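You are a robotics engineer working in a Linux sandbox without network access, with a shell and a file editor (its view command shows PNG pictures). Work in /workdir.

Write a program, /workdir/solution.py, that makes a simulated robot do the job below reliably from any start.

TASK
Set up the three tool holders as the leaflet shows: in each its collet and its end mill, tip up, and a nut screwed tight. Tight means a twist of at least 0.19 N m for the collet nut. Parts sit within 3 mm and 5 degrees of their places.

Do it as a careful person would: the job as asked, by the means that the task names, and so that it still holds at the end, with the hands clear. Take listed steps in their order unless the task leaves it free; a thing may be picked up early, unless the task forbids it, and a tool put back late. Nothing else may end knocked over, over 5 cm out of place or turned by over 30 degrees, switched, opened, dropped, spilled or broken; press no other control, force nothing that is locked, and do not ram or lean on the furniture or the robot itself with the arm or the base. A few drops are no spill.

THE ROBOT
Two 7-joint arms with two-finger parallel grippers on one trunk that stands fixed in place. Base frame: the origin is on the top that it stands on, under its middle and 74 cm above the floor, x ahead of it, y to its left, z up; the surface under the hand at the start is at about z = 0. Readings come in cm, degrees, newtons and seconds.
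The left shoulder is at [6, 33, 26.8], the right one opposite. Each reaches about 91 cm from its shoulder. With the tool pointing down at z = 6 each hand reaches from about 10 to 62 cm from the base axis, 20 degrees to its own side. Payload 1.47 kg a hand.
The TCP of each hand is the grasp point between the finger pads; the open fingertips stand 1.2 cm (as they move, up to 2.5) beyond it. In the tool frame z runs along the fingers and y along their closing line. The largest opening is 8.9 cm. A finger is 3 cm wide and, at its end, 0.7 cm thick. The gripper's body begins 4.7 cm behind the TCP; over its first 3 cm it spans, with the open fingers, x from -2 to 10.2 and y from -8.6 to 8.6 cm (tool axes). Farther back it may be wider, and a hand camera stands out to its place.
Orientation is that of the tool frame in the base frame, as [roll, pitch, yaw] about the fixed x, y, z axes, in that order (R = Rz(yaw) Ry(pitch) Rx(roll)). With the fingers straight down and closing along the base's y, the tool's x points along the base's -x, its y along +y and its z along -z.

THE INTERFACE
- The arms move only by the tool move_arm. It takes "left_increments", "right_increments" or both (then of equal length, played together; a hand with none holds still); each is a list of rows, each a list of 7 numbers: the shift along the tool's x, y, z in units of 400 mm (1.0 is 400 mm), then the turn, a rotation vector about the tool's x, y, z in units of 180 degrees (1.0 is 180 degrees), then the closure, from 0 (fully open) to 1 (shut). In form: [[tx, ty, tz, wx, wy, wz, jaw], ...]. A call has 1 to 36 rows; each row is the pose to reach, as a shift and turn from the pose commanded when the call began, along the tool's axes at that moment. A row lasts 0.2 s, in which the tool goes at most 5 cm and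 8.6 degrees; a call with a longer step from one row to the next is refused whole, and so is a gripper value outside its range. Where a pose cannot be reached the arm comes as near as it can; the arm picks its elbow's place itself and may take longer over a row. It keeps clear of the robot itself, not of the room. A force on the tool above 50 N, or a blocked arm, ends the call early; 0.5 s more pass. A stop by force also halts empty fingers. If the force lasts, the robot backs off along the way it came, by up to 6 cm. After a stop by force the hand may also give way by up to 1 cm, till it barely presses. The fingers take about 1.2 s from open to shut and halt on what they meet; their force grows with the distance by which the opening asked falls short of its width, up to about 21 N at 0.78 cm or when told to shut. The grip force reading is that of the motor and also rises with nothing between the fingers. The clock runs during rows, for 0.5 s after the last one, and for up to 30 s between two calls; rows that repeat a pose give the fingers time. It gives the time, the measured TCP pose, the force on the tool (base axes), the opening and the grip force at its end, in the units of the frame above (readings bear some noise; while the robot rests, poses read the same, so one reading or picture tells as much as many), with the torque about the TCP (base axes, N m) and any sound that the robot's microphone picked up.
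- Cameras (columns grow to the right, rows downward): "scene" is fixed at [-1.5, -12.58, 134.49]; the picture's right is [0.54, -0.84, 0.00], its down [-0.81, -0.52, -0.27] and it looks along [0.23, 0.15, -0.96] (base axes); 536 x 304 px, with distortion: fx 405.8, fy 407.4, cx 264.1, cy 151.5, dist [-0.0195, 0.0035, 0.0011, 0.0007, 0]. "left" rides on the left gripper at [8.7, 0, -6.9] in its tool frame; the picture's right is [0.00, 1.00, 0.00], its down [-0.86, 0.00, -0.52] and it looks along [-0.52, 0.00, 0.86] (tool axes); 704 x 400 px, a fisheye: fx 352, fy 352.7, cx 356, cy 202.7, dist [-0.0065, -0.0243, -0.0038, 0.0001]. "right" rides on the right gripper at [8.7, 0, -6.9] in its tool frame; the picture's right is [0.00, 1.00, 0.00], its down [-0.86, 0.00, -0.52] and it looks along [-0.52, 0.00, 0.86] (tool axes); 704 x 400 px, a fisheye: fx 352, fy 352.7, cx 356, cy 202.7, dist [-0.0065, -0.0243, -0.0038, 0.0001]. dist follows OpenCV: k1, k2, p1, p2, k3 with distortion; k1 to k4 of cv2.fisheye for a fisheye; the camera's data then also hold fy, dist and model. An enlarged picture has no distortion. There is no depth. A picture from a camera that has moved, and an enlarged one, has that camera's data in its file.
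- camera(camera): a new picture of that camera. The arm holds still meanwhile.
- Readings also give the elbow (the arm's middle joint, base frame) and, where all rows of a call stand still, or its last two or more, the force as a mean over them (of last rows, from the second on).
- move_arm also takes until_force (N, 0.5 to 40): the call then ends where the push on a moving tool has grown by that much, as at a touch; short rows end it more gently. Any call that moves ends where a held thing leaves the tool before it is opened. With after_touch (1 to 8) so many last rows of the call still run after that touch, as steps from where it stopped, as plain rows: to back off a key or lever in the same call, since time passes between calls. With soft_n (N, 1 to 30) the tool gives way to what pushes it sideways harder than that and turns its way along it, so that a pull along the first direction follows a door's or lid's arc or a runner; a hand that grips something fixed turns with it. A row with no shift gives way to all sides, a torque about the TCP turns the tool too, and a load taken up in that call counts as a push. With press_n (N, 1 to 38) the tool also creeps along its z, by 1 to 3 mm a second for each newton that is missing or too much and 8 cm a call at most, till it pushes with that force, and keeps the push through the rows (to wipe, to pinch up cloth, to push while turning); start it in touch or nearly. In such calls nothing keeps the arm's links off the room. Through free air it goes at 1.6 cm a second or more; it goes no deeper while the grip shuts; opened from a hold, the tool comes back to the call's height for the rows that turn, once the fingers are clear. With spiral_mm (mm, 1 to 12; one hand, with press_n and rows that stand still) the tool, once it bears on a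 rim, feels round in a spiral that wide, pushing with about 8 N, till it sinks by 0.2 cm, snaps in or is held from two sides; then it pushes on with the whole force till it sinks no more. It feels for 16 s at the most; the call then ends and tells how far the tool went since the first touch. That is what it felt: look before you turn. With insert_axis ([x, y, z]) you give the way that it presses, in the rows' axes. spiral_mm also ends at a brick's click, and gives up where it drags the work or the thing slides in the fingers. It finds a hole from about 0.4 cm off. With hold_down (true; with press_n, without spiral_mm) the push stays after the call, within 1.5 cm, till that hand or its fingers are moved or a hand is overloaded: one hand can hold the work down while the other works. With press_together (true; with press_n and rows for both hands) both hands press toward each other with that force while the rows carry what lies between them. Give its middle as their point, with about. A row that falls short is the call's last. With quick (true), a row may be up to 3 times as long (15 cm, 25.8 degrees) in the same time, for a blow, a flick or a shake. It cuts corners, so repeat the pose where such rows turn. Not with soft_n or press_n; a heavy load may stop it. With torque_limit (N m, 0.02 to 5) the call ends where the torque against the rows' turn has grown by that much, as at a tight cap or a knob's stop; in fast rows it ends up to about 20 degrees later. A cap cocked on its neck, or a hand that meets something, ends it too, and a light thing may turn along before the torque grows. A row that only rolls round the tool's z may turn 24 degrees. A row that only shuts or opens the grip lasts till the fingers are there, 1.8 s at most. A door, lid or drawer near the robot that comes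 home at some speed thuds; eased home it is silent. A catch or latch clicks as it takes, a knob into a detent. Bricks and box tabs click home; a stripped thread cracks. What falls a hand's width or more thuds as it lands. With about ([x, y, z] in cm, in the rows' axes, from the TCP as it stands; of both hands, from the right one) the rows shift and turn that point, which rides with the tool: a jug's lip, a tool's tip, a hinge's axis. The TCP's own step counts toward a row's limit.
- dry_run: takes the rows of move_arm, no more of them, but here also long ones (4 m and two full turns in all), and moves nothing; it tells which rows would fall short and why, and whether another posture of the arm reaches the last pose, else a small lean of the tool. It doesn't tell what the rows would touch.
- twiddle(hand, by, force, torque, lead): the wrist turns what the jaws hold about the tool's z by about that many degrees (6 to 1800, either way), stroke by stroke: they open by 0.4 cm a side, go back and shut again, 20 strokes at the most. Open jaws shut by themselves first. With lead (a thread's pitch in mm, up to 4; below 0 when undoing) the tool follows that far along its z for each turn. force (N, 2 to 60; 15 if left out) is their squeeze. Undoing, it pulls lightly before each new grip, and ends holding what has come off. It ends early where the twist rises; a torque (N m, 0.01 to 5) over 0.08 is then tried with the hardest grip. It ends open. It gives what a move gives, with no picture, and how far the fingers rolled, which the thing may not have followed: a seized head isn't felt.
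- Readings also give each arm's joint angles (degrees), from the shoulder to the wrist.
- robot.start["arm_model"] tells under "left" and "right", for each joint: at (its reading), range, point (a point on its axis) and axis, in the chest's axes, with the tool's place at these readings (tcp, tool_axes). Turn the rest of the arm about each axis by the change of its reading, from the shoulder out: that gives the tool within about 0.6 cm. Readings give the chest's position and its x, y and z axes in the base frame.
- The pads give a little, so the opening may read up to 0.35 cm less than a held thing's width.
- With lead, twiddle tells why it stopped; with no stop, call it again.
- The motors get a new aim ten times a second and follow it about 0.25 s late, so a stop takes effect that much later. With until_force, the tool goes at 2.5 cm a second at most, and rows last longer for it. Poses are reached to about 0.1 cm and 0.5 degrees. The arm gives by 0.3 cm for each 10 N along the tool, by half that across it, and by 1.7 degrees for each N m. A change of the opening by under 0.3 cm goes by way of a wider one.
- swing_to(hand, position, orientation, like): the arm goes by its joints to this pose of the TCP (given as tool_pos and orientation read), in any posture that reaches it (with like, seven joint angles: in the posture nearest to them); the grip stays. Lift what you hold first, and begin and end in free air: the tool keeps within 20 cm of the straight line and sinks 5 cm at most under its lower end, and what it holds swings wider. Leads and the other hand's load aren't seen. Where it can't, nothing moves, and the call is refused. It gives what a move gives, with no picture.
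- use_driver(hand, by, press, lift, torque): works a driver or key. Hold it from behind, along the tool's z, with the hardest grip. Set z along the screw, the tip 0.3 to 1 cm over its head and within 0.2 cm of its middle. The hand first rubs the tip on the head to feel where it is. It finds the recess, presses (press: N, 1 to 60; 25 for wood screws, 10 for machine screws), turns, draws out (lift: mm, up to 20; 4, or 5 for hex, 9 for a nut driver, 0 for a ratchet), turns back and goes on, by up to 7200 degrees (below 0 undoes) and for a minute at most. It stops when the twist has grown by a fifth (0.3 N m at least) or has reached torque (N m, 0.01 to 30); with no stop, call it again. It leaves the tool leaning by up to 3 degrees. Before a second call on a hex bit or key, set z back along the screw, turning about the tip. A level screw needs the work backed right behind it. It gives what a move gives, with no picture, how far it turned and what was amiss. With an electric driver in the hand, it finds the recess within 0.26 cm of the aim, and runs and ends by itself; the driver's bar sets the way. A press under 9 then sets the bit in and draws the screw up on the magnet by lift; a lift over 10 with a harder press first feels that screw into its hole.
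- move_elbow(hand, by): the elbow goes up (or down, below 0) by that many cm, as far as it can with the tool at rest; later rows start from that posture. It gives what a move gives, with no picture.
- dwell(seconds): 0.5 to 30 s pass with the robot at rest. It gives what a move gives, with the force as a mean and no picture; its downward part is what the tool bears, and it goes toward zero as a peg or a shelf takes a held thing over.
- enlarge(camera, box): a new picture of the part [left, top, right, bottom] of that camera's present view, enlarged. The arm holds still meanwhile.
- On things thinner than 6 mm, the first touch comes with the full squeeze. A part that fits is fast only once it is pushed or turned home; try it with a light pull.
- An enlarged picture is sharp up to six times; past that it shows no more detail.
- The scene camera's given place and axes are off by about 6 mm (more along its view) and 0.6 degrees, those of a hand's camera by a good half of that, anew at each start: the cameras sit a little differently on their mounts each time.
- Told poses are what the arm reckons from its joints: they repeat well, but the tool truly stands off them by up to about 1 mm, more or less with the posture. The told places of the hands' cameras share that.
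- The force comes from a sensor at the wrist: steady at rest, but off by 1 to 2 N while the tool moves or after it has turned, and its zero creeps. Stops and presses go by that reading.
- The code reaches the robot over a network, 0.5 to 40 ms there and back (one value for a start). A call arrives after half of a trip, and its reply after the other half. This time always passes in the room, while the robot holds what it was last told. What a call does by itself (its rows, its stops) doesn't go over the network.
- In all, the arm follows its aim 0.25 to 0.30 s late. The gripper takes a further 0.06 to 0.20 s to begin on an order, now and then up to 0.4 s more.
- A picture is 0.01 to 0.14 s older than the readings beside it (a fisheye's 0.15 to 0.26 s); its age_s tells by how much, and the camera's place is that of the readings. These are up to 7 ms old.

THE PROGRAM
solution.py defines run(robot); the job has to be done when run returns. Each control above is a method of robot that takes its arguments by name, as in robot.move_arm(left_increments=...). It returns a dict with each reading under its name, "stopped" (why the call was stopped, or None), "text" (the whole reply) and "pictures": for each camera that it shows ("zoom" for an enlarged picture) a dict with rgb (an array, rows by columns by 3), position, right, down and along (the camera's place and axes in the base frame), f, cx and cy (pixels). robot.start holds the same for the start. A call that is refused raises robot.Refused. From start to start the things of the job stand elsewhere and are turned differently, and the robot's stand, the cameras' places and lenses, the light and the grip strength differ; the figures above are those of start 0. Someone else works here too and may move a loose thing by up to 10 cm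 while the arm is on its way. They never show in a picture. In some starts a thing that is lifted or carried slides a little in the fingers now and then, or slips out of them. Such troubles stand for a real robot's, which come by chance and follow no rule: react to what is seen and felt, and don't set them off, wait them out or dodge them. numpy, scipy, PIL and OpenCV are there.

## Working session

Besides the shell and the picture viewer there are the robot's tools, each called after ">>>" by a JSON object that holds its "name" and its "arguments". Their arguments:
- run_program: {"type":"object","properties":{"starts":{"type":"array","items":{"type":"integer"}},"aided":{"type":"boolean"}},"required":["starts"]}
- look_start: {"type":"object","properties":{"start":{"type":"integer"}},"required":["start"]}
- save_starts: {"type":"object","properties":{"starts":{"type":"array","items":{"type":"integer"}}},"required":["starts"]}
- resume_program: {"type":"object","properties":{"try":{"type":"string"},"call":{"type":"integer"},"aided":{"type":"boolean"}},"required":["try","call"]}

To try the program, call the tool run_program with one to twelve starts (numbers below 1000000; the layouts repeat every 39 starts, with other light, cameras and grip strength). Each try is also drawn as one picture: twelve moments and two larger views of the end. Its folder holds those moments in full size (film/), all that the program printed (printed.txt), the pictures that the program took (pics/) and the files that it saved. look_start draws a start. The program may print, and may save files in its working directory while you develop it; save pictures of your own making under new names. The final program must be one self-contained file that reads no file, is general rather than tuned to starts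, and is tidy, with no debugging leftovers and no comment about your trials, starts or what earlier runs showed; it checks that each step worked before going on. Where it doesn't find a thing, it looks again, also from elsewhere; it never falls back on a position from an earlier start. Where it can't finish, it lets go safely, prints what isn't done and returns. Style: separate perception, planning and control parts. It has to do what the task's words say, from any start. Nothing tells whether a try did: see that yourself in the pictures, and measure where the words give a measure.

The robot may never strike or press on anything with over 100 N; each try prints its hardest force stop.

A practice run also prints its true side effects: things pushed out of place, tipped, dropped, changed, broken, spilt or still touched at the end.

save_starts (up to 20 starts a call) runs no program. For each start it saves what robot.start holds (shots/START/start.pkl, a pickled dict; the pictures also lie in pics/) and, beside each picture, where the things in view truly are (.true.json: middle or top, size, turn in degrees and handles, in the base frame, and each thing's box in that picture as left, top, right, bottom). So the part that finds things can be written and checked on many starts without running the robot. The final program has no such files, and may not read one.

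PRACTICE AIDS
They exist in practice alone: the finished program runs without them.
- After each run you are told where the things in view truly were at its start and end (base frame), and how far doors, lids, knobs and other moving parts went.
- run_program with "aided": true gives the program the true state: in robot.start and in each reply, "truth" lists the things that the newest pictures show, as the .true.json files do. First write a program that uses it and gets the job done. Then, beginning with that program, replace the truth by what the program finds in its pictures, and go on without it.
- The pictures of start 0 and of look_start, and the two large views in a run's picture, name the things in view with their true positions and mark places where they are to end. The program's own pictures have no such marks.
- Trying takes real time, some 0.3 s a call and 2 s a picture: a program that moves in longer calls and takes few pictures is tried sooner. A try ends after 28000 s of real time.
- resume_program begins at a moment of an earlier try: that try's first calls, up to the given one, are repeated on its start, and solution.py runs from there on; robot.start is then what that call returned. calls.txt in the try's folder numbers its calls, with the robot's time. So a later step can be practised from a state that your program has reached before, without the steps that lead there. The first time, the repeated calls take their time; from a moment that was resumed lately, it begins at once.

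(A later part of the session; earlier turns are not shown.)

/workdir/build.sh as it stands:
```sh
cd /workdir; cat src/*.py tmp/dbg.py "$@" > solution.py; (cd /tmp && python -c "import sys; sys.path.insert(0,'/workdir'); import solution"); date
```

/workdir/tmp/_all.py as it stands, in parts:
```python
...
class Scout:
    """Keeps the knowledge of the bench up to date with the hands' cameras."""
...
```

View /workdir/tmp/o.png

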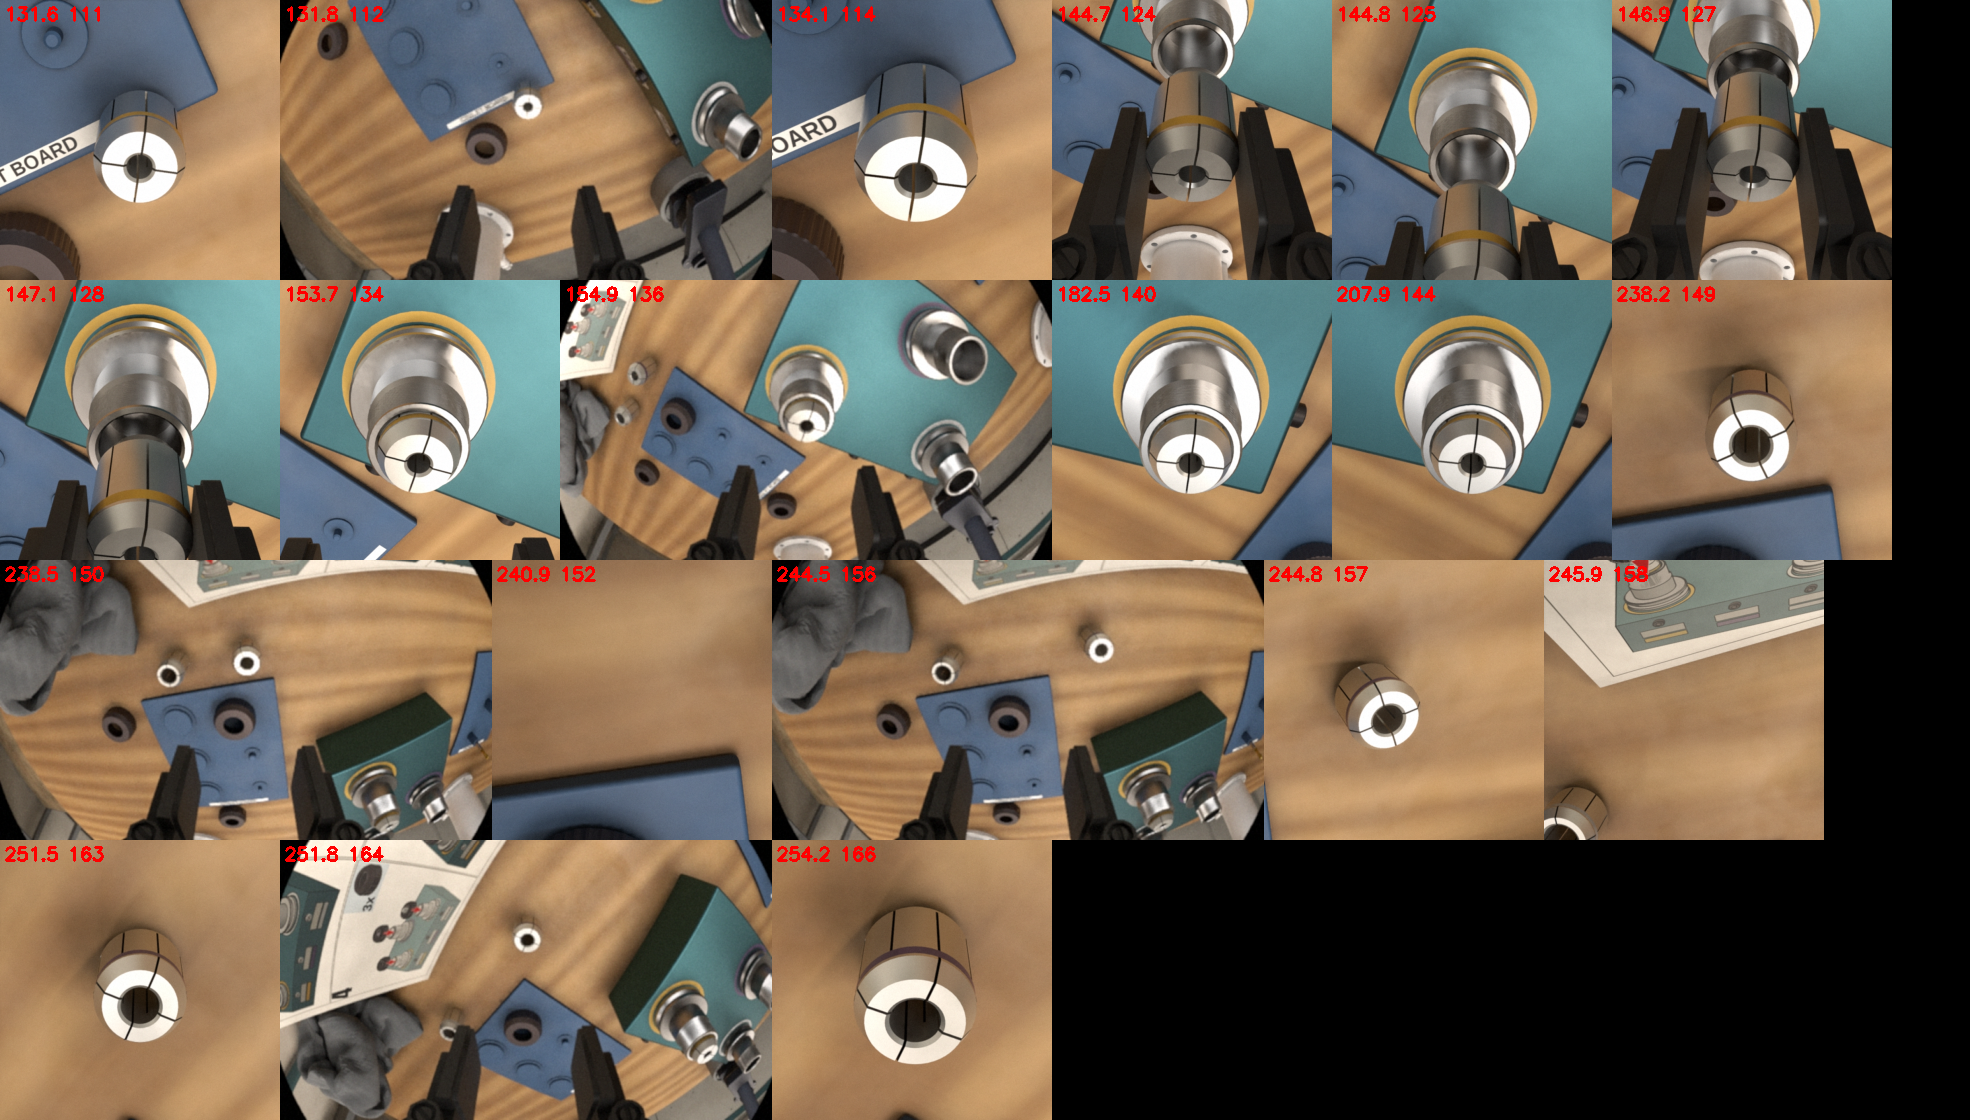

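```bash
cd /workdir; cat tmp/dbg.py; cat tmp/only.py; cat tmp/lib.py; cat src/b_dims.py | head -220
```

```text
# ---------------- debugging harness (not part of the solution)
import pickle, time, traceback
np.set_printoptions(suppress=True,precision=2,linewidth=200)
LOG=open('log.txt','w'); STATE={'t':0,'truth':[],'n':0,'tag':''}
_print=print
def log(*a): _print('%6.1f'%STATE['t'],*a,file=LOG,flush=True)
def print(*a): log('PRINT',*a); _print('%.0f'%STATE['t'],str(a[0])[:90])
SEEN={}
READ={}
def watch(rep):
    READ.update({k:v for k,v in rep.items() if k.endswith(('tool_pos','finger_force'))})
    for t in rep.get('truth') or []:
        if 'centre' not in t: continue
        c=np.array(t['centre']); old=SEEN.setdefault(t['name'],[])
        if any(np.linalg.norm(c-o)<.45 for o in old): continue
        if any(np.linalg.norm(c-READ[h+'_tool_pos'])<7 and READ[h+'_finger_force']>5 for h in('left','right')): continue
        if len(old)>=(3 if t['name']=='collet nut' else 1) and not(c[2]>12 and t.get('tilt',0)<1): log('TRUTH',t['name'],'now',c,'t',t.get('tilt'),'before',old[-3:])
        old.append(c)
class Spy:
    def __init__(s,r): s._r=r; s.start=r.start; s.Refused=r.Refused
    def __getattr__(s,n):
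        def f(**k):
            rep=getattr(s._r,n)(**k); STATE['t']=rep.get('time_s',STATE['t']); STATE['rep']=rep
            if rep.get('truth'): STATE['truth']=rep['truth']
            watch(rep)
            extra=[l for l in rep.get('text','').split('\n') if l and ('reach' in l or not l.startswith(('left_','right_','left ','right ','chest','time_s','stopped: None')))]
            extra=[e for e in extra if not e.startswith('stops so far')]
            if n not in('camera','enlarge') and (rep.get('stopped') or extra):
                h=k.get('hand') or ('left' if 'left_increments' in k else 'right')
                log('   ',n,h,rep[h+'_tool_pos'],'F',rep[h+'_force'],'w',rep[h+'_gripper_width'],str(rep.get('stopped'))[:110],[e[:260] for e in extra if not e.startswith('stopped')])
            return rep
        return f
_v=Hand._view
def _view(self,picture):
    STATE['n']+=1; name='v%03d'%STATE['n']
    cv2.imwrite(name+'.jpg',picture['rgb'][:,:,::-1],[1,97])
    pickle.dump({**{k:v for k,v in picture.items() if k!='rgb'},'width':self.width,'q':self.q,'he':self.mount_error,'side':self.side,'held':self.held and (self.held.p,self.held.R),'kind':self.kind and self.kind.name,'truth':STATE['truth']},open(name+'.pkl','wb'))
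    return _v(self,picture)
Hand._view=_view
def near(p):
    T=[t for t in STATE['truth'] if 'centre' in t and t['name'].endswith(('collet','nut','mill'))]
    if not T: return ''
    t=min(T,key=lambda t:np.linalg.norm(p-t['centre'])); return '| true %s d=%s t%s'%(t['name'],p-t['centre'],t['tilt'])
def P(part): return '%s %s t%.1f m%.2f %s'%(part.kind.name,part.middle,part.pose.tilt,part.match,near(part.middle))
def wrap(owner,name,show=None,enter=None):
    g=globals(); f=getattr(owner,name) if owner else g[name]
    def w(*a,**k):
        if enter: log(name,enter(*a))
        t=time.process_time(); r=f(*a,**k)
        if show: log('  ',name,'v%03d'%STATE['n'],'%.1fs'%(time.process_time()-t),show(r,*a))
        return r
    setattr(owner,name,w) if owner else g.__setitem__(name,w)
wrap(None,'recognise',lambda r,g,spot,*a:P(r[0])+' ev%.2f spot%s x%d'%(r[1],spot,len(g)))
wrap(None,'locate_loose',lambda r,*a:P(r))
_st=shines_through
def shines_through(*a):
    r=_st(*a); STATE['oe']=r; return r
wrap(None,'has_mill',lambda r,*a:'%s %.2f'%(r,STATE['oe']))
wrap(None,'locate_held',lambda r,v,k,e:'%s ax%s m%.2f change %s %s'%(r[0].p,r[0].axis,r[1],r[0].p-e.p,near((v.tool*r[0]).at(k.shape.height/2))))
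wrap(None,'locate_fitted',lambda r,v,k,st,*a:'%s %s t%.1f m%.2f %s'%(k.name,r.pose.p-st[0][1].p,r.pose.tilt,r.match,near(r.middle)) if r else k.name+' none '+near(st[0][1].at(6)))
_loc=locate
def locate(views,shape,guess,*a):
    r=_loc(views,shape,guess,*a)
    if shape is HOLDER: log('   holder v%03d'%STATE['n'],r[0].p,'moved',r[0].p-guess.p,'m%.2f'%r[1])
    return r
wrap(None,'fit_mount',lambda r,*a:'%s %s deg %s'%(r[0][:3],np.degrees(r[0][3:]),r[1].p))
wrap(Scout,'survey',lambda r,s:'block %s %.0f boards %s holders %s'%(s.bench.block.p,s.bench.block.yaw,[b and (b.p,round(b.yaw)) for b in(s.bench.collet_board,s.bench.mill_board)],{k:v.p for k,v in s.bench.holders.items()}))
def M(m,job,*a):
    if m is None:
        B=job.bench; T=lambda p:p and (p.p,p.R)
        pickle.dump(dict(block=T(B.block),cb=T(B.collet_board),mb=T(B.mill_board),holders={k:T(v) for k,v in B.holders.items()},sockets=B.sockets,fitted={k:len(v) for k,v in B.fitted.items()},parts=[(p.kind.name,T(p.pose),p.in_socket) for p in B.parts],bare=B.bare,backdrop=(B.backdrop.y,B.backdrop.front),ask=(a[0].name,a[1])),open('none%d.pkl'%STATE['t'],'wb'))
        return 'NONE'
    part=m.part; g=m.grip
    return '%s %s %s gt%s fr%.1f o%.1f c%.1f+%.1f+%.1f q%s q%s'%('left' if m.arm is job.crew.hands[0].arm else 'right',P(part),'->%s t%.0f'%(m.place.p,m.place.tilt) if m.place else '','END' if is_endwise(g.held) else round(math.degrees(math.atan2(-g.held.axis[0],-g.held.axis[2]))),free_length(part.kind,g.held),g.opening,g.cost,m.pick.cost,m.put.cost,np.degrees(m.pick.q).round(),np.degrees(m.put.q).round())
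wrap(Job,'plan',M)
wrap(Job,'fit',None,lambda s,k,z:k.name+' '+z)
wrap(Job,'tighten',None,lambda s,z:z)
for n in('insert','set_down','put_back'): wrap(Job,n,None,lambda s,h,*a:'%s w%.2f'%(h.side,h.width))
wrap(Hand,'let_go',None,lambda h,*a:'foot %s F%s'%(h.held and (h.pose*h.held).p,STATE['rep'].get(h.side+'_force')))
wrap(Hand,'feel_in',None,lambda h:'')
wrap(Scout,'inspect',None,lambda s,k:k.name)
wrap(Scout,'review',None,lambda s,h,*a:'%s %s v%03d'%(h.side,h.pose.p.round(),STATE['n']+1))
_run=run
def run(robot):
    watch(robot.start)
    try: _run(Spy(robot))
    except Exception: log(traceback.format_exc()); _print('CRASH',traceback.format_exc()[-150:])
    log('end')
wrap(Hand,'screw',lambda r,h,*a:'q%s yaw %.0f'%(np.degrees(h.q).round(),h.pose.yaw),lambda h,*a:'q%s yaw %.0f lim %s'%(np.degrees(h.q).round(),h.pose.yaw,np.degrees(h.arm.limits[6]).round()))


_fit=Job.fit
def fit(self,kind,size):
    if kind.sort!='collet': raise Trouble('test ends')
    _fit(self,kind,size)
Job.fit=fit
import glob,sys,pickle,os
_src=''.join(open(f).read() for f in sorted(glob.glob('/workdir/src/*.py')))
open('/workdir/tmp/_all.py','w').write(_src)
exec(compile(_src,'/workdir/tmp/_all.py','exec'))
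sys.path.insert(0,'/workdir/tmp')
from cam import load,start
from mont import mont
def draw(view,items,flip=True):
    im=np.ascontiguousarray(view.rgb[:,:,::-1].clip(0,255).astype(np.uint8))
    for shape,pose in items:
        l,px,n=edge_samples(view,view.camera,shape,pose,0.12,[i for i in items if i[0] is not shape])
        if not len(l): continue
        o=edge_offsets(view,px,n,2)
        for p,k in zip(px,o): cv2.circle(im,(int(p[0]*16),int(p[1]*16)),20,(0,255,0) if abs(k)<1.2 else (0,0,255),-1,cv2.LINE_AA,4)
    return cv2.rotate(im,cv2.ROTATE_180) if flip else im
def grid(r,step):
    g=np.arange(-r,r+1e-6,step); return np.array([[x,y,0] for x in g for y in g])
from truth import truth
def vload(f,he=np.zeros(6)):
    p=load(f); v=View(p,he,p.get('width',p.get('read',{}).get('x'))); v.extra=p.get('extra'); v.name=f; return v
def wides(d): return [vload(f[:-4]) for f in sorted(glob.glob(d+'/w_*.pkl'))]
np.set_printoptions(suppress=True,precision=2,linewidth=200)
KINDS={k.name:k for k in [NUT,*COLLETS.values(),*MILLS.values()]}
def jload(f):
    p=pickle.load(open(f+'.pkl','rb')); p['rgb']=cv2.imread(f+'.jpg')[:,:,::-1].copy()
    v=View(p,p['he'],p['width']); v.name=f; v.truth=p['truth']; v.kind=KINDS.get(p['kind']); v.held=p['held'] and Pose(*p['held']); v.q=p['q']; return v
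def crop(im,v,pt,half,out=430):
    u=np.array(im.shape[1::-1])-1-v.project(pt); M=np.array([[out/2/half,0,out/2-u[0]*out/2/half],[0,out/2/half,out/2-u[1]*out/2/half]])
    return cv2.warpAffine(im,M,(out,out),flags=cv2.INTER_CUBIC)


class Box:
    """A box between two corners of its own frame."""

    def __init__(self, low, high):
        self.low, self.high = np.array(low, float), np.array(high, float)

    def hides(self, points, eye):
        """Which points (in the box's frame) it hides from the eye."""
        with np.errstate(divide="ignore", invalid="ignore"):
            a, b = (self.low - eye) / (points - eye), (self.high - eye) / (points - eye)
        enter, leave = np.minimum(a, b).max(-1), np.maximum(a, b).min(-1)
        return (enter < leave) & (enter < 1.0) & (leave > 0.0)


class Shape:
    """A body of revolution: its section as (radius, height) corners, and the edges that show."""

    def __init__(self, section, rings, sides):
        self.section, self.rings, self.sides = np.array(section, float), rings, sides
        self.radius, self.height = self.section.max(0)
        cells = np.zeros((int(self.height * 50) + 9, int(self.radius * 50) + 9), np.uint8)
        cv2.fillPoly(cells, [np.round(self.section * 50 + 4).astype(np.int32)], 1)
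        cells[:, :4] = cells[:, 4:5]
        self._solid = cv2.erode(cells, np.ones((3, 3), np.uint8)) > 0

    def span(self, axis):
        """How far the body reaches down and up from its origin when its axis points that way."""
        aside, along = self.section[:, 0] * math.hypot(axis[0], axis[1]), self.section[:, 1] * axis[2]
        return (along - aside).min(), (along + aside).max()

    def hides(self, points, eye):
        """Which points (in the shape's frame) the body hides from the eye."""
        rays = unit(eye - points)
        reach = math.hypot(2 * self.radius, self.height)
        start = np.maximum((([0, 0, self.height / 2] - points) * rays).sum(1) - reach / 2, 0.0)
        steps = start[:, None] + np.linspace(0.04, 1.0, 40) ** 2 * reach + 0.02
        probe = points[:, None] + rays[:, None] * steps[..., None]
        row = np.clip(np.round(probe[..., 2] * 50 + 4), 0, self._solid.shape[0] - 1)
        column = np.clip(np.round(np.hypot(probe[..., 0], probe[..., 1]) * 50 + 4), 0, self._solid.shape[1] - 1)
        return self._solid[row.astype(int), column.astype(int)].any(1)

    def edges(self, eye, spacing):
        """Points and tangents (in the shape's frame) of the edges seen from the eye."""
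        points, tangents = [], []
        for r, z in self.rings:
            points.append(circle(r, z, max(16, int(2 * math.pi * r / spacing))))
            tangents.append(np.cross(UP, points[-1]) / r)
        distance, facing = math.hypot(eye[0], eye[1]), math.atan2(eye[1], eye[0])
        for (r0, z0), (r1, z1) in self.sides:
            cosine = (r0 + (r1 - r0) / (z1 - z0) * (eye[2] - z0)) / max(distance, 1e-6)
            if abs(cosine) < 0.97:
                count = max(2, int(abs(z1 - z0) / spacing))
                for phi in (facing + math.acos(cosine), facing - math.acos(cosine)):
                    a, b = (np.array([r * math.cos(phi), r * math.sin(phi), z]) for r, z in ((r0, z0), (r1, z1)))
                    points.append(a + (b - a) * ((np.arange(count) + 0.5) / count)[:, None])
                    tangents.append(np.tile(unit(b - a), (count, 1)))
        points, tangents = np.concatenate(points), np.concatenate(tangents)
        seen = ~self.hides(points, eye)
        return points[seen], tangents[seen]


def beyond_corner(a, b):
    """Signed distance from a square corner, for points that lie a and b outside its two faces."""
    return np.sqrt(np.maximum(a, 0) ** 2 + np.maximum(b, 0) ** 2) + np.minimum(np.maximum(a, b), 0)


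@dataclass(frozen=True)
class Solid:
    """An upright obstacle: a box with rounded corners, from the bench up to its top."""
    centre: np.ndarray
    top: float
    half: tuple = (0.0, 0.0)
    radius: float = 0.0
    yaw: float = 0.0

    def outside(self, points):
        """Level distance from the footprint; below 0 inside it."""
        x, y, (cosine, sine, _) = points[..., 0] - self.centre[0], points[..., 1] - self.centre[1], heading(self.yaw)
        return beyond_corner(np.abs(x * cosine + y * sine) - self.half[0],
                             np.abs(y * cosine - x * sine) - self.half[1]) - self.radius

    def distance(self, points):
        return beyond_corner(self.outside(points), points[..., 2] - self.top)


@dataclass(frozen=True)
class Backdrop:
    """Whatever stands along the back of the bench: it begins at x = front(y) and leans back as it rises."""
    y: tuple = (-80.0, 80.0)
    front: tuple = (44.0, 44.0)
    lean: float = 0.45
    top: float = 27.0

    def distance(self, points):
        ahead = np.interp(points[..., 1], self.y, self.front) + self.lean * points[..., 2] - points[..., 0]
        return np.maximum(ahead / math.hypot(1, self.lean), points[..., 2] - self.top)


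# ======================================================================================
# What is known beforehand: the make of the robot and of the things of the job
# ======================================================================================

CAMERA_MOUNT = Pose(np.array([8.666, 0.0, -6.885]), rotation([[0, -0.856, -0.517], [1, 0, 0], [0, -0.517, 0.856]]))
FULL_OPENING = 8.88


def drum(radius, length):
    return Shape([(0, 0), (radius, 0), (radius, length), (0, length)], rings=[], sides=[])


MAST_FOOT = [(drum(4.5, 4.5), Pose(np.array([-0.4, 0, 0]))), (drum(3.0, 16.0), Pose.along([-9, 0, 9.4], heading(0)))]
CABLE_PLUG = np.array([-5.0, 0, 0])   # from the foot of an arm


def fingertip(width):
    """How far the fingertips stand beyond the TCP; they ride on a 5.5 cm parallel linkage."""
    return math.sqrt(5.5 ** 2 - (width / 2 - 0.893) ** 2) - 3.0


def finger_boxes(width):
    """Pads, their backs and the knuckles, in the tool frame."""
    tip, boxes = fingertip(width) + 0.06, []
    for half, inner, outer, back, front in ((1.66, -0.06, 0.76, 4.1, 0.0), (0.96, 0.7, 1.4, 4.3, 0.7),
                                            (1.56, 0.45, 2.15, 5.7, 4.0)):
        for side in (-1, 1):
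            y = sorted([side * (width / 2 + inner), side * (width / 2 + outer)])
            boxes.append(Box([-half, y[0], tip - back], [half, y[1], tip - front]))
    return boxes


@dataclass(frozen=True, eq=False)
class Kind:
    """A sort of part. Heights are along its axis from its foot; seat and mouth are above the block's top."""
    sort: str
    size: str
    shape: Shape
    barrel: tuple   # the straight stretch that the fingers can hold
    seat: float     # where its foot ends up
    mouth: float    # where its foot enters the holder's stack

    @property
    def name(self):
        return f"{self.size} {self.sort}".strip()


def collet_shape(bore):
    return Shape(
        [(bore, 0), (1.2, 0), (1.5, 0.7), (1.5, 3.5), (1.2, 4.1), (bore + 0.1, 4.1), (bore, 4.0)],
        rings=[(1.2, 4.1), (bore + 0.1, 4.1), (bore, 4.0), (1.5, 3.5), (1.51, 3.4), (1.51, 3.05), (1.5, 0.7),
               (1.2, 0), (bore, 0)],
        sides=[((1.5, 0.75), (1.5, 3.0)), ((1.5, 3.5), (1.2, 4.1)), ((1.2, 0), (1.5, 0.7))])


def mill_shape(radius, length):
    return Shape([(0, 0), (radius - 0.15, 0), (radius, 0.2), (radius, length), (0, length)],
                 rings=[(radius, 0.2), (radius, FLUTES_BEGIN)], sides=[((radius, 0.3), (radius, FLUTES_BEGIN))])


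def socket_shape(radius):
    """The socket for an end mill on its board."""
    outer, inner = radius + 0.48, radius + 0.11
    return Shape([(inner, 0), (outer, 0), (outer, 2.62), (inner, 2.62)],
                 rings=[(outer, 0.05), (outer, 2.62), (inner, 2.64)], sides=[((outer, 0.1), (outer, 2.5))])


def joined(a, b):
    return Shape([*a.section, a.section[0], *b.section, b.section[0]], a.rings + b.rings, a.sides + b.sides)


SIZES = ("small", "medium", "large")
MILL_SIZES = dict(small=(0.4, 7.5), medium=(0.6, 8.3), large=(0.8, 9.2))
FLUTES_BEGIN, COLLET_BAND = 4.7, 3.22
COLLETS = {size: Kind("collet", size, collet_shape(radius + 0.015), (0.7, 3.5), 2.9, 5.9)
           for size, (radius, _) in MILL_SIZES.items()}
MILLS = {size: Kind("end mill", size, mill_shape(radius, length), (0.2, length - 0.4), 2.9, 7.0)
         for size, (radius, length) in MILL_SIZES.items()}
SOCKETS = {size: socket_shape(radius) for size, (radius, _) in MILL_SIZES.items()}
FULL_SOCKETS = {size: joined(SOCKETS[size], MILLS[size].shape) for size in SIZES}
NUT = Kind("nut", "", Shape(
    [(2.0, 0), (2.4, 0), (2.49, 0.08), (2.49, 1.65), (2.14, 2.26), (1.226, 2.26), (1.55, 1.7), (2.0, 1.7)],
    rings=[(1.226, 2.26), (2.14, 2.26), (2.48, 0.06), (2.4, 0), (2.0, 0)],
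    sides=[((2.49, 0.1), (2.49, 1.6)), ((2.48, 1.66), (2.14, 2.26))]), (0.05, 1.65), 4.75, 5.9)
NUT_ON_THREAD, THREAD_PITCH_MM = 5.37, 1.5
HOLDER = Shape(
    [(0, 0), (3.0, 0), (3.15, 0.3), (3.15, 1.7), (3.05, 1.8), (2.1, 1.8), (2.1, 3.75), (1.96, 3.8), (1.96, 5.79),
     (1.853, 5.9), (1.625, 5.9), (1.52, 5.79), (1.52, 2.7), (0, 2.7)],
    rings=[(3.708, 0.02), (3.24, 0.02), (3.15, 1.7), (3.05, 1.8), (1.853, 5.9), (1.625, 5.9), (1.52, 5.78)],
    sides=[((1.96, 4.0), (1.96, 5.7))])


def steps(size):
    """What goes into the holder of this size, in the leaflet's order."""
    return [COLLETS[size], MILLS[size], NUT]


def rest_height(kind):
    """How far above the block's top a part's foot comes to rest when it is put in; a nut stops on the thread."""
    return NUT_ON_THREAD if kind is NUT else kind.seat


BLOCK_TOP, BLOCK_HALF = 7.4, (13.0, 9.0)
BLOCK = Box([-13.0, -9.0, -BLOCK_TOP], [13.0, 9.0, -0.1])
HOLDER_SITES = np.array([[8.4, -4.3, 0], [-8.4, -4.3, 0], [0, 4.95, 0]])
CLAMP_SCREWS_OUT = 1.1   # they stand out of the block's -y side
BOARD_TOP, BOARD_HALF = 0.8, (11.0, 8.0)
BOARD_LABEL = np.array([[-10.9, -5.2, 0], [-9.5, -5.2, 0], [-9.5, 5.2, 0], [-10.9, 5.2, 0]])
SOCKET_SITES = dict(small=(-6.6, 3.0, 0), medium=(0.4, 0.0, 0), large=(7.4, -3.0, 0))
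PEGS = [((x, -4.2, 0), radius, 1.8) for x, radius in ((-6.6, 0.4), (0.4, 0.6), (7.4, 0.8))] \
    + [((x, 4.2, 0), 1.95, 1.5) for x in (-6.6, 0.4, 7.4)]   # place, radius, top

# Tints are log(red / green) and log(blue / green).
WOOD, TEAL, BLUE, OTHER, UNSEEN = range(5)
SURFACE_TINTS = np.array([[0.28, -0.39], [-0.36, -0.01], [-0.21, 0.21]])
SIZE_TINTS = dict(small=(0.22, -0.6), medium=(0.17, 0.26), large=(0.02, -0.02))
```

```bash
cd /workdir; cat > tmp/only1.py <<'EOF'


_ex=Scout.examine
def examine(self,hand,kind,size):
    _ex(self,hand,kind,size)
    if size=='medium': raise SystemError('test ends')
Scout.examine=examine
EOF
sh build.sh tmp/only1.py
```

```text
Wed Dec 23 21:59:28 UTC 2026
```

>>> {"name": "run_program", "arguments": {"starts": [248], "aided": true}}

```text
start 248: the program ran to its end; ended at 200 s after 161 calls; force stops 0; side effects: none; picture: runs/036_start248/film.png
truly, at the start (base frame, cm): setting block middle [24.1, -4.3, 6.7], turned -165.0 degrees; small collet middle [22.7, 15.1, 2.9], turned -34.0 degrees; small end mill middle [26.9, -26.5, 4.6], turned -90.0 degrees; medium collet middle [48.1, 14.5, 2.1], turned -165.0 degrees; medium end mill middle [33.9, -29.5, 5.0], turned -90.0 degrees; large collet middle [48.3, 22.5, 2.1], turned -98.0 degrees; large end mill middle [40.9, -32.5, 5.4], turned -90.0 degrees; collet nut middle [41.7, 33.8, 1.1], turned 27.0 degrees; collet nut middle [40.6, 17.3, 2.0], turned 155.0 degrees; collet nut middle [19.2, 22.4, 1.1], turned -109.0 degrees; leaflet middle [65.3, -0.6, 13.3], turned -86.0 degrees; end mill board middle [33.5, -29.5, 1.7], turned -90.0 degrees; blue t-shirt middle [61.9, -44.3, 4.4], its own corners (two of the hem, then the upper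 outer ends) [[61.8, -32.0, 0.2], [62.6, -46.2, 0.1], [52.3, -34.1, 0.1], [67.6, -37.1, 0.1]], the middle of its top edge [58.5, -57.9, 0.5], 13% lying open; collet board middle [33.5, 20.5, 0.9], turned -90.0 degrees
truly, at the end (base frame, cm): setting block middle [24.1, -4.3, 6.7], turned -165.0 degrees; small collet middle [31.3, 1.4, 12.4], turned -62.0 degrees; small end mill middle [26.9, -26.5, 4.6], turned -90.0 degrees; medium collet middle [25.5, -9.7, 12.4], turned 128.0 degrees; medium end mill middle [33.9, -29.5, 5.0], turned -90.0 degrees; large collet middle [48.3, 22.5, 2.1], turned -98.0 degrees; large end mill middle [40.9, -32.5, 5.4], turned -90.0 degrees; collet nut middle [41.7, 33.8, 1.1], turned 27.0 degrees; collet nut middle [40.6, 17.3, 2.0], turned 155.0 degrees; collet nut middle [19.2, 22.4, 1.1], turned -109.0 degrees; end mill board middle [33.5, -29.5, 1.7], turned -90.0 degrees; collet board middle [33.5, 20.5, 0.9], turned -90.0 degrees; blue t-shirt middle [61.9, -44.3, 4.4], its own corners (two of the hem, then the upper outer ends) [[61.8, -32.0, 0.2], [62.6, -46.2, 0.1], [52.3, -34.1, 0.1], [67.6, -37.1, 0.1]], the middle of its top edge [58.5, -57.9, 0.5], 13% lying open; leaflet middle [65.3, -0.6, 13.3], turned -86.0 degrees
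125 small collet: it has slipped out of the fingers
141 small collet: it has slipped out of the fingers
CRASH e 2501, in examine
    if size=='medium': raise SystemError('test ends')
                       ^^^^^^^^^^^^^^^^^^^^^^^^^^^^^^
SystemError: test ends
```

```bash
cd /workdir; cp tmp/solution_035.py solution.py; cut -c1-230 runs/036_start248/log.txt
```

```text
  38.6    holder v009 [15.04 -2.76  8.45] moved [-0.35 -0.43  1.05] m0.85
  38.6    holder v010 [31.5   1.6   8.48] moved [-0.11 -0.42  1.08] m0.87
  38.6    holder v011 [25.61 -9.49  8.46] moved [-0.28 -0.4   1.06] m0.85
  38.6    survey v011 6.0s block [24.35 -4.51  7.4 ] -165 boards [(array([34.  , 20.75,  0.8 ]), 0), (array([ 34. , -29. ,   0.8]), 0)] holders {'large': array([14.7 , -2.53,  7.4 ]), 'small': array([31.76,  2.01,  7.4 ]), 'medium
  42.7    holder v012 [31.22  1.57  7.97] moved [-0.54 -0.43  0.57] m0.60
  46.8    holder v013 [31.37  1.26  8.24] moved [-0.38 -0.75  0.84] m0.66
  53.4    holder v014 [31.13  1.14  7.83] moved [-0.63 -0.87  0.43] m0.56
  53.4    fit_mount v014 0.1s [ 0.09 -0.38  0.94] [0.39 0.28 0.14] deg [31.22  1.36  7.43]
  64.2    holder v015 [ 25.92 -10.15   7.  ] moved [ 0.27 -0.66 -0.4 ] m0.85
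  68.2    holder v016 [25.91 -9.27  7.01] moved [ 0.26  0.22 -0.39] m0.85
  74.5    holder v017 [25.   -9.69  7.03] moved [-0.64 -0.2  -0.37] m0.86
  74.5    fit_mount v017 0.1s [-0.46  0.33 -0.27] [ 0.18 -0.22 -0.07] deg [25.57 -9.71  7.39]
  79.0 review right [30. -1. 30.] v018
  81.5 review right [ 30. -15.  30.] v019
  82.6    locate_loose v020 0.1s small end mill [ 26.88 -26.45   4.55] t0.0 m0.72 | true small end mill d=[-0.02  0.05 -0.05] t0
  82.6    has_mill v020 0.0s True -0.22
  82.6    locate_loose v021 0.1s medium end mill [ 33.84 -29.49   4.95] t0.0 m0.75 | true medium end mill d=[-0.06  0.01 -0.05] t0
  82.6    has_mill v021 0.0s True 0.04
  84.6 review right [ 30. -29.  30.] v022
  85.7    locate_loose v023 0.1s large end mill [ 40.87 -32.57   5.4 ] t0.0 m0.70 | true large end mill d=[-0.03 -0.07 -0.  ] t0
  85.7    has_mill v023 0.0s True -0.12
  87.6 review right [ 30. -43.  30.] v024
  91.5 review left [30.  1. 30.] v025
  94.8 review left [30. 15. 30.] v026
  95.8    recognise v027 0.9s nut [19.14 22.44  1.13] t0.0 m0.83 | true collet nut d=[-0.06  0.04  0.03] t0 ev1.32 spot[19.5  21.75  2.  ] x1
  95.8    recognise v028 0.9s nut [40.46 17.22  2.24] t2.5 m0.85 | true collet nut d=[-0.14 -0.08  0.24] t3 ev1.33 spot[40.  16.5  2. ] x1
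  95.8    recognise v029 1.2s large collet [48.26 22.41  2.05] t0.0 m0.72 | true large collet d=[-0.04 -0.09 -0.05] t0 ev1.02 spot[49.   22.75  2.  ] x1
  95.8    recognise v030 2.0s medium collet [48.03 14.4   2.05] t0.0 m0.71 | true medium collet d=[-0.07 -0.1  -0.05] t0 ev0.98 spot[48.75 14.75  2.  ] x1
  95.8    recognise v031 0.9s small collet [22.61 15.1   2.95] t0.2 m0.69 | true small collet d=[-0.09  0.    0.05] t0 ev1.04 spot[22.  15.5  2. ] x1
 104.3 review left [30. 29. 30.] v032
 105.4    recognise v033 1.0s nut [41.69 33.71  1.13] t0.0 m0.82 | true collet nut d=[-0.01 -0.09  0.03] t0 ev1.32 spot[41.5  33.25  2.  ] x1
 105.4 fit small collet small
 105.4    plan v033 0.2s left small collet [22.61 15.1   2.95] t0.2 m0.69 | true small collet d=[-0.09  0.    0.05] t0  gt0 fr2.2 o4.6 c0.1+1.2+0.6 q[ 47. -47.   0. 159.   0.  67.  30.] q[ 51. -11.   0. 132.   0.  59.   1.]
 113.7    locate_loose v034 0.1s small collet [22.61 15.07  2.93] t0.2 m0.73 | true small collet d=[-0.09 -0.03  0.03] t0
 113.7    locate_loose v034 0.1s small collet [22.61 15.07  2.99] t179.3 m0.64 | true small collet d=[-0.09 -0.03  0.09] t0
 113.7 review left [23. 15. 20.] v035
 116.4    locate_loose v036 0.1s small collet [22.6  15.07  2.95] t0.2 m0.81 | true small collet d=[-0.1  -0.03  0.05] t0
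 116.4    locate_loose v036 0.1s small collet [22.6  15.07  2.95] t179.6 m0.58 | true small collet d=[-0.1  -0.03  0.05] t0
 124.6     move_arm left [22.63, 15.16, 19.94] F [0.4, -0.1, -0.4] w 1.44 None ['heard: thud']
 124.6 PRINT small collet: it has slipped out of the fingers
 124.6 put_back left w1.44
 124.6 let_go foot [22.6  15.08 15.33] F[0.4, -0.1, -0.4]
 126.1 review left [23. 15. 20.] v037
 127.2    recognise v038 0.9s small collet [22.51 15.11  2.93] t0.2 m0.73 | true small collet d=[-0.09  0.01  0.03] t0 ev1.13 spot[21.75 15.25  2.  ] x1
 127.2    plan v038 0.2s left small collet [22.51 15.11  2.93] t0.2 m0.73 | true small collet d=[-0.09  0.01  0.03] t0  gt0 fr2.2 o4.6 c0.1+1.2+0.6 q[ 47. -47.   0. 159.   0.  68.  26.] q[ 51. -11.   0. 132.   0.  59.   1.]
 131.4    locate_loose v039 0.1s small collet [22.52 15.07  2.91] t0.2 m0.73 | true small collet d=[-0.08 -0.03  0.01] t0
 131.4    locate_loose v039 0.1s small collet [22.52 15.07  2.97] t179.3 m0.62 | true small collet d=[-0.08 -0.03  0.07] t0
 131.4 review left [22. 15. 20.] v040
 134.2    locate_loose v041 0.1s small collet [22.54 15.08  2.93] t0.1 m0.81 | true small collet d=[-0.06 -0.02  0.03] t0
 134.2    locate_loose v041 0.1s small collet [22.54 15.08  2.94] t179.5 m0.58 | true small collet d=[-0.06 -0.02  0.04] t0
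 140.6     move_arm left [22.63, 15.09, 8.27] F [-0.5, -0.1, 0.2] w 0.0 stopped in row 5 (left hand): the held thing left the tool; the commanded pose is now the measured one []
 140.6 PRINT small collet: it has slipped out of the fingers
 140.6 put_back left w0.00
 140.6 let_go foot [22.62 15.12  3.6 ] F[-0.5, -0.1, 0.2]
 143.8 review left [23. 15. 20.] v042
 144.9    recognise v043 0.9s small collet [22.54 15.13  2.93] t0.3 m0.72 | true small collet d=[-0.06  0.03  0.03] t0 ev1.12 spot[22.  15.5  2. ] x1
 144.9    plan v043 0.2s left small collet [22.54 15.13  2.93] t0.3 m0.72 | true small collet d=[-0.06  0.03  0.03] t0  gt0 fr2.2 o4.6 c0.1+1.2+0.6 q[ 47. -47.   0. 159.  -0.  68.  29.] q[ 51. -11.   0. 132.   0.  59.   1.]
 149.1    locate_loose v044 0.1s small collet [22.54 15.13  2.91] t0.2 m0.72 | true small collet d=[-0.06  0.03  0.01] t0
 149.1    locate_loose v044 0.1s small collet [22.54 15.13  2.94] t179.3 m0.62 | true small collet d=[-0.06  0.03  0.04] t0
 149.1 review left [22. 15. 20.] v045
 151.8    locate_loose v046 0.1s small collet [22.57 15.13  2.92] t0.2 m0.80 | true small collet d=[-0.03  0.03  0.02] t0
 151.8    locate_loose v046 0.1s small collet [22.55 15.13  2.92] t179.2 m0.60 | true small collet d=[-0.05  0.03  0.02] t0
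 159.8 insert left w2.92
 162.4    locate_held v047 0.1s [-0.   -0.01  4.64] ax[-0.  0. -1.] m0.71 change [-0.   -0.01 -0.02] | true small collet d=[-0.03 -0.05  0.06] t0
 162.4    holder v048 [31.23  1.37  7.42] moved [0.01 0.01 0.02] m0.86
 164.7    locate_held v049 0.1s [ 0.   -0.01  4.64] ax[-0.  0. -1.] m0.75 change [ 0.01  0.   -0.  ] | true small collet d=[-0.07 -0.03  0.06] t0
 164.7    holder v050 [31.23  1.36  7.43] moved [-0.01 -0.01  0.03] m0.84
 168.2 let_go foot [31.23  1.36 11.41] F[0.1, -0.3, -1.5]
 171.2    holder v051 [31.24  1.37  7.43] moved [0.01 0.01 0.03] m0.88
 171.2    locate_fitted v051 0.3s small collet [-0.    0.01  2.91] t0.5 m0.77 | true small collet d=[-0.07 -0.03 -0.  ] t0
 171.2 fit medium collet medium
 171.2    plan v051 0.2s left medium collet [48.03 14.4   2.05] t0.0 m0.71 | true medium collet d=[-0.07 -0.1  -0.05] t0  gt0 fr2.2 o4.6 c0.1+0.7+0.7 q[ 24.  -1.   0. 121.  -0.  60.  25.] q[ 65.   1.   0. 118.  -0.  62.  -5.]
 175.2    locate_loose v052 0.2s medium collet [47.97 14.47  2.05] t0.0 m0.76 | true medium collet d=[-0.13 -0.03 -0.05] t0
 175.2    locate_loose v052 0.1s medium collet [47.96 14.47  2.05] t180.0 m0.58 | true medium collet d=[-0.14 -0.03 -0.05] t0
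 175.2 review left [48. 14. 21.] v053
 178.2    locate_loose v054 0.2s medium collet [48.   14.47  2.06] t0.0 m0.84 | true medium collet d=[-0.1  -0.03 -0.04] t0
 178.2    locate_loose v054 0.1s medium collet [47.99 14.47  2.05] t180.0 m0.56 | true medium collet d=[-0.11 -0.03 -0.05] t0
 186.4 insert left w2.92
 189.6    locate_held v055 0.1s [ 0.1  -0.01  4.6 ] ax[-0.    0.01 -1.  ] m0.79 change [ 0.1  -0.01 -0.07] | true medium collet d=[-0.09 -0.05  0.09] t1
 189.6    holder v056 [25.41 -9.7   7.44] moved [-0.16  0.02  0.04] m0.81
 193.1    locate_held v057 0.1s [ 0.1  -0.02  4.6 ] ax[-0.    0.01 -1.  ] m0.76 change [ 0. -0.  0.] | true medium collet d=[-0.14 -0.05  0.05] t0
 193.1    holder v058 [25.42 -9.75  7.44] moved [ 0.01 -0.05  0.04] m0.82
 196.6 let_go foot [25.42 -9.75 11.46] F[0.1, 0.1, -1.1]
 199.8    holder v059 [25.43 -9.7   7.4 ] moved [ 0.01  0.04 -0.  ] m0.82
 199.8    locate_fitted v059 0.4s medium collet [-0.    0.02  2.93] t0.6 m0.84 | true medium collet d=[-0.08 -0.01 -0.03] t0
 199.8 Traceback (most recent call last):
  File "solution.py", line 2492, in run
    try: _run(Spy(robot))
         ~~~~^^^^^^^^^^^^
  File "solution.py", line 2399, in run
    job.run()
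    ~~~~~~~^^
  File "solution.py", line 2082, in run
    self.fit(steps(size)[step], size)
    ~~~~~~~~^^^^^^^^^^^^^^^^^^^^^^^^^
  File "solution.py", line 2455, in w
    t=time.process_time(); r=f(*a,**k)
                             ~^^^^^^^^
  File "solution.py", line 2143, in fit
    self.carry_out(move, size)
    ~~~~~~~~~~~~~~^^^^^^^^^^^^
  File "solution.py", line 2160, in carry_out
    self.insert(hand, size, move)
    ~~~~~~~~~~~^^^^^^^^^^^^^^^^^^
  File "solution.py", line 2455, in w
    t=time.process_time(); r=f(*a,**k)
                             ~^^^^^^^^
  File "solution.py", line 2298, in insert
    self.scout.examine(hand, kind, size)
    ~~~~~~~~~~~~~~~~~~^^^^^^^^^^^^^^^^^^
  File "solution.py", line 2501, in examine
    if size=='medium': raise SystemError('test ends')
                       ^^^^^^^^^^^^^^^^^^^^^^^^^^^^^^
SystemError: test ends

 199.8 end
```

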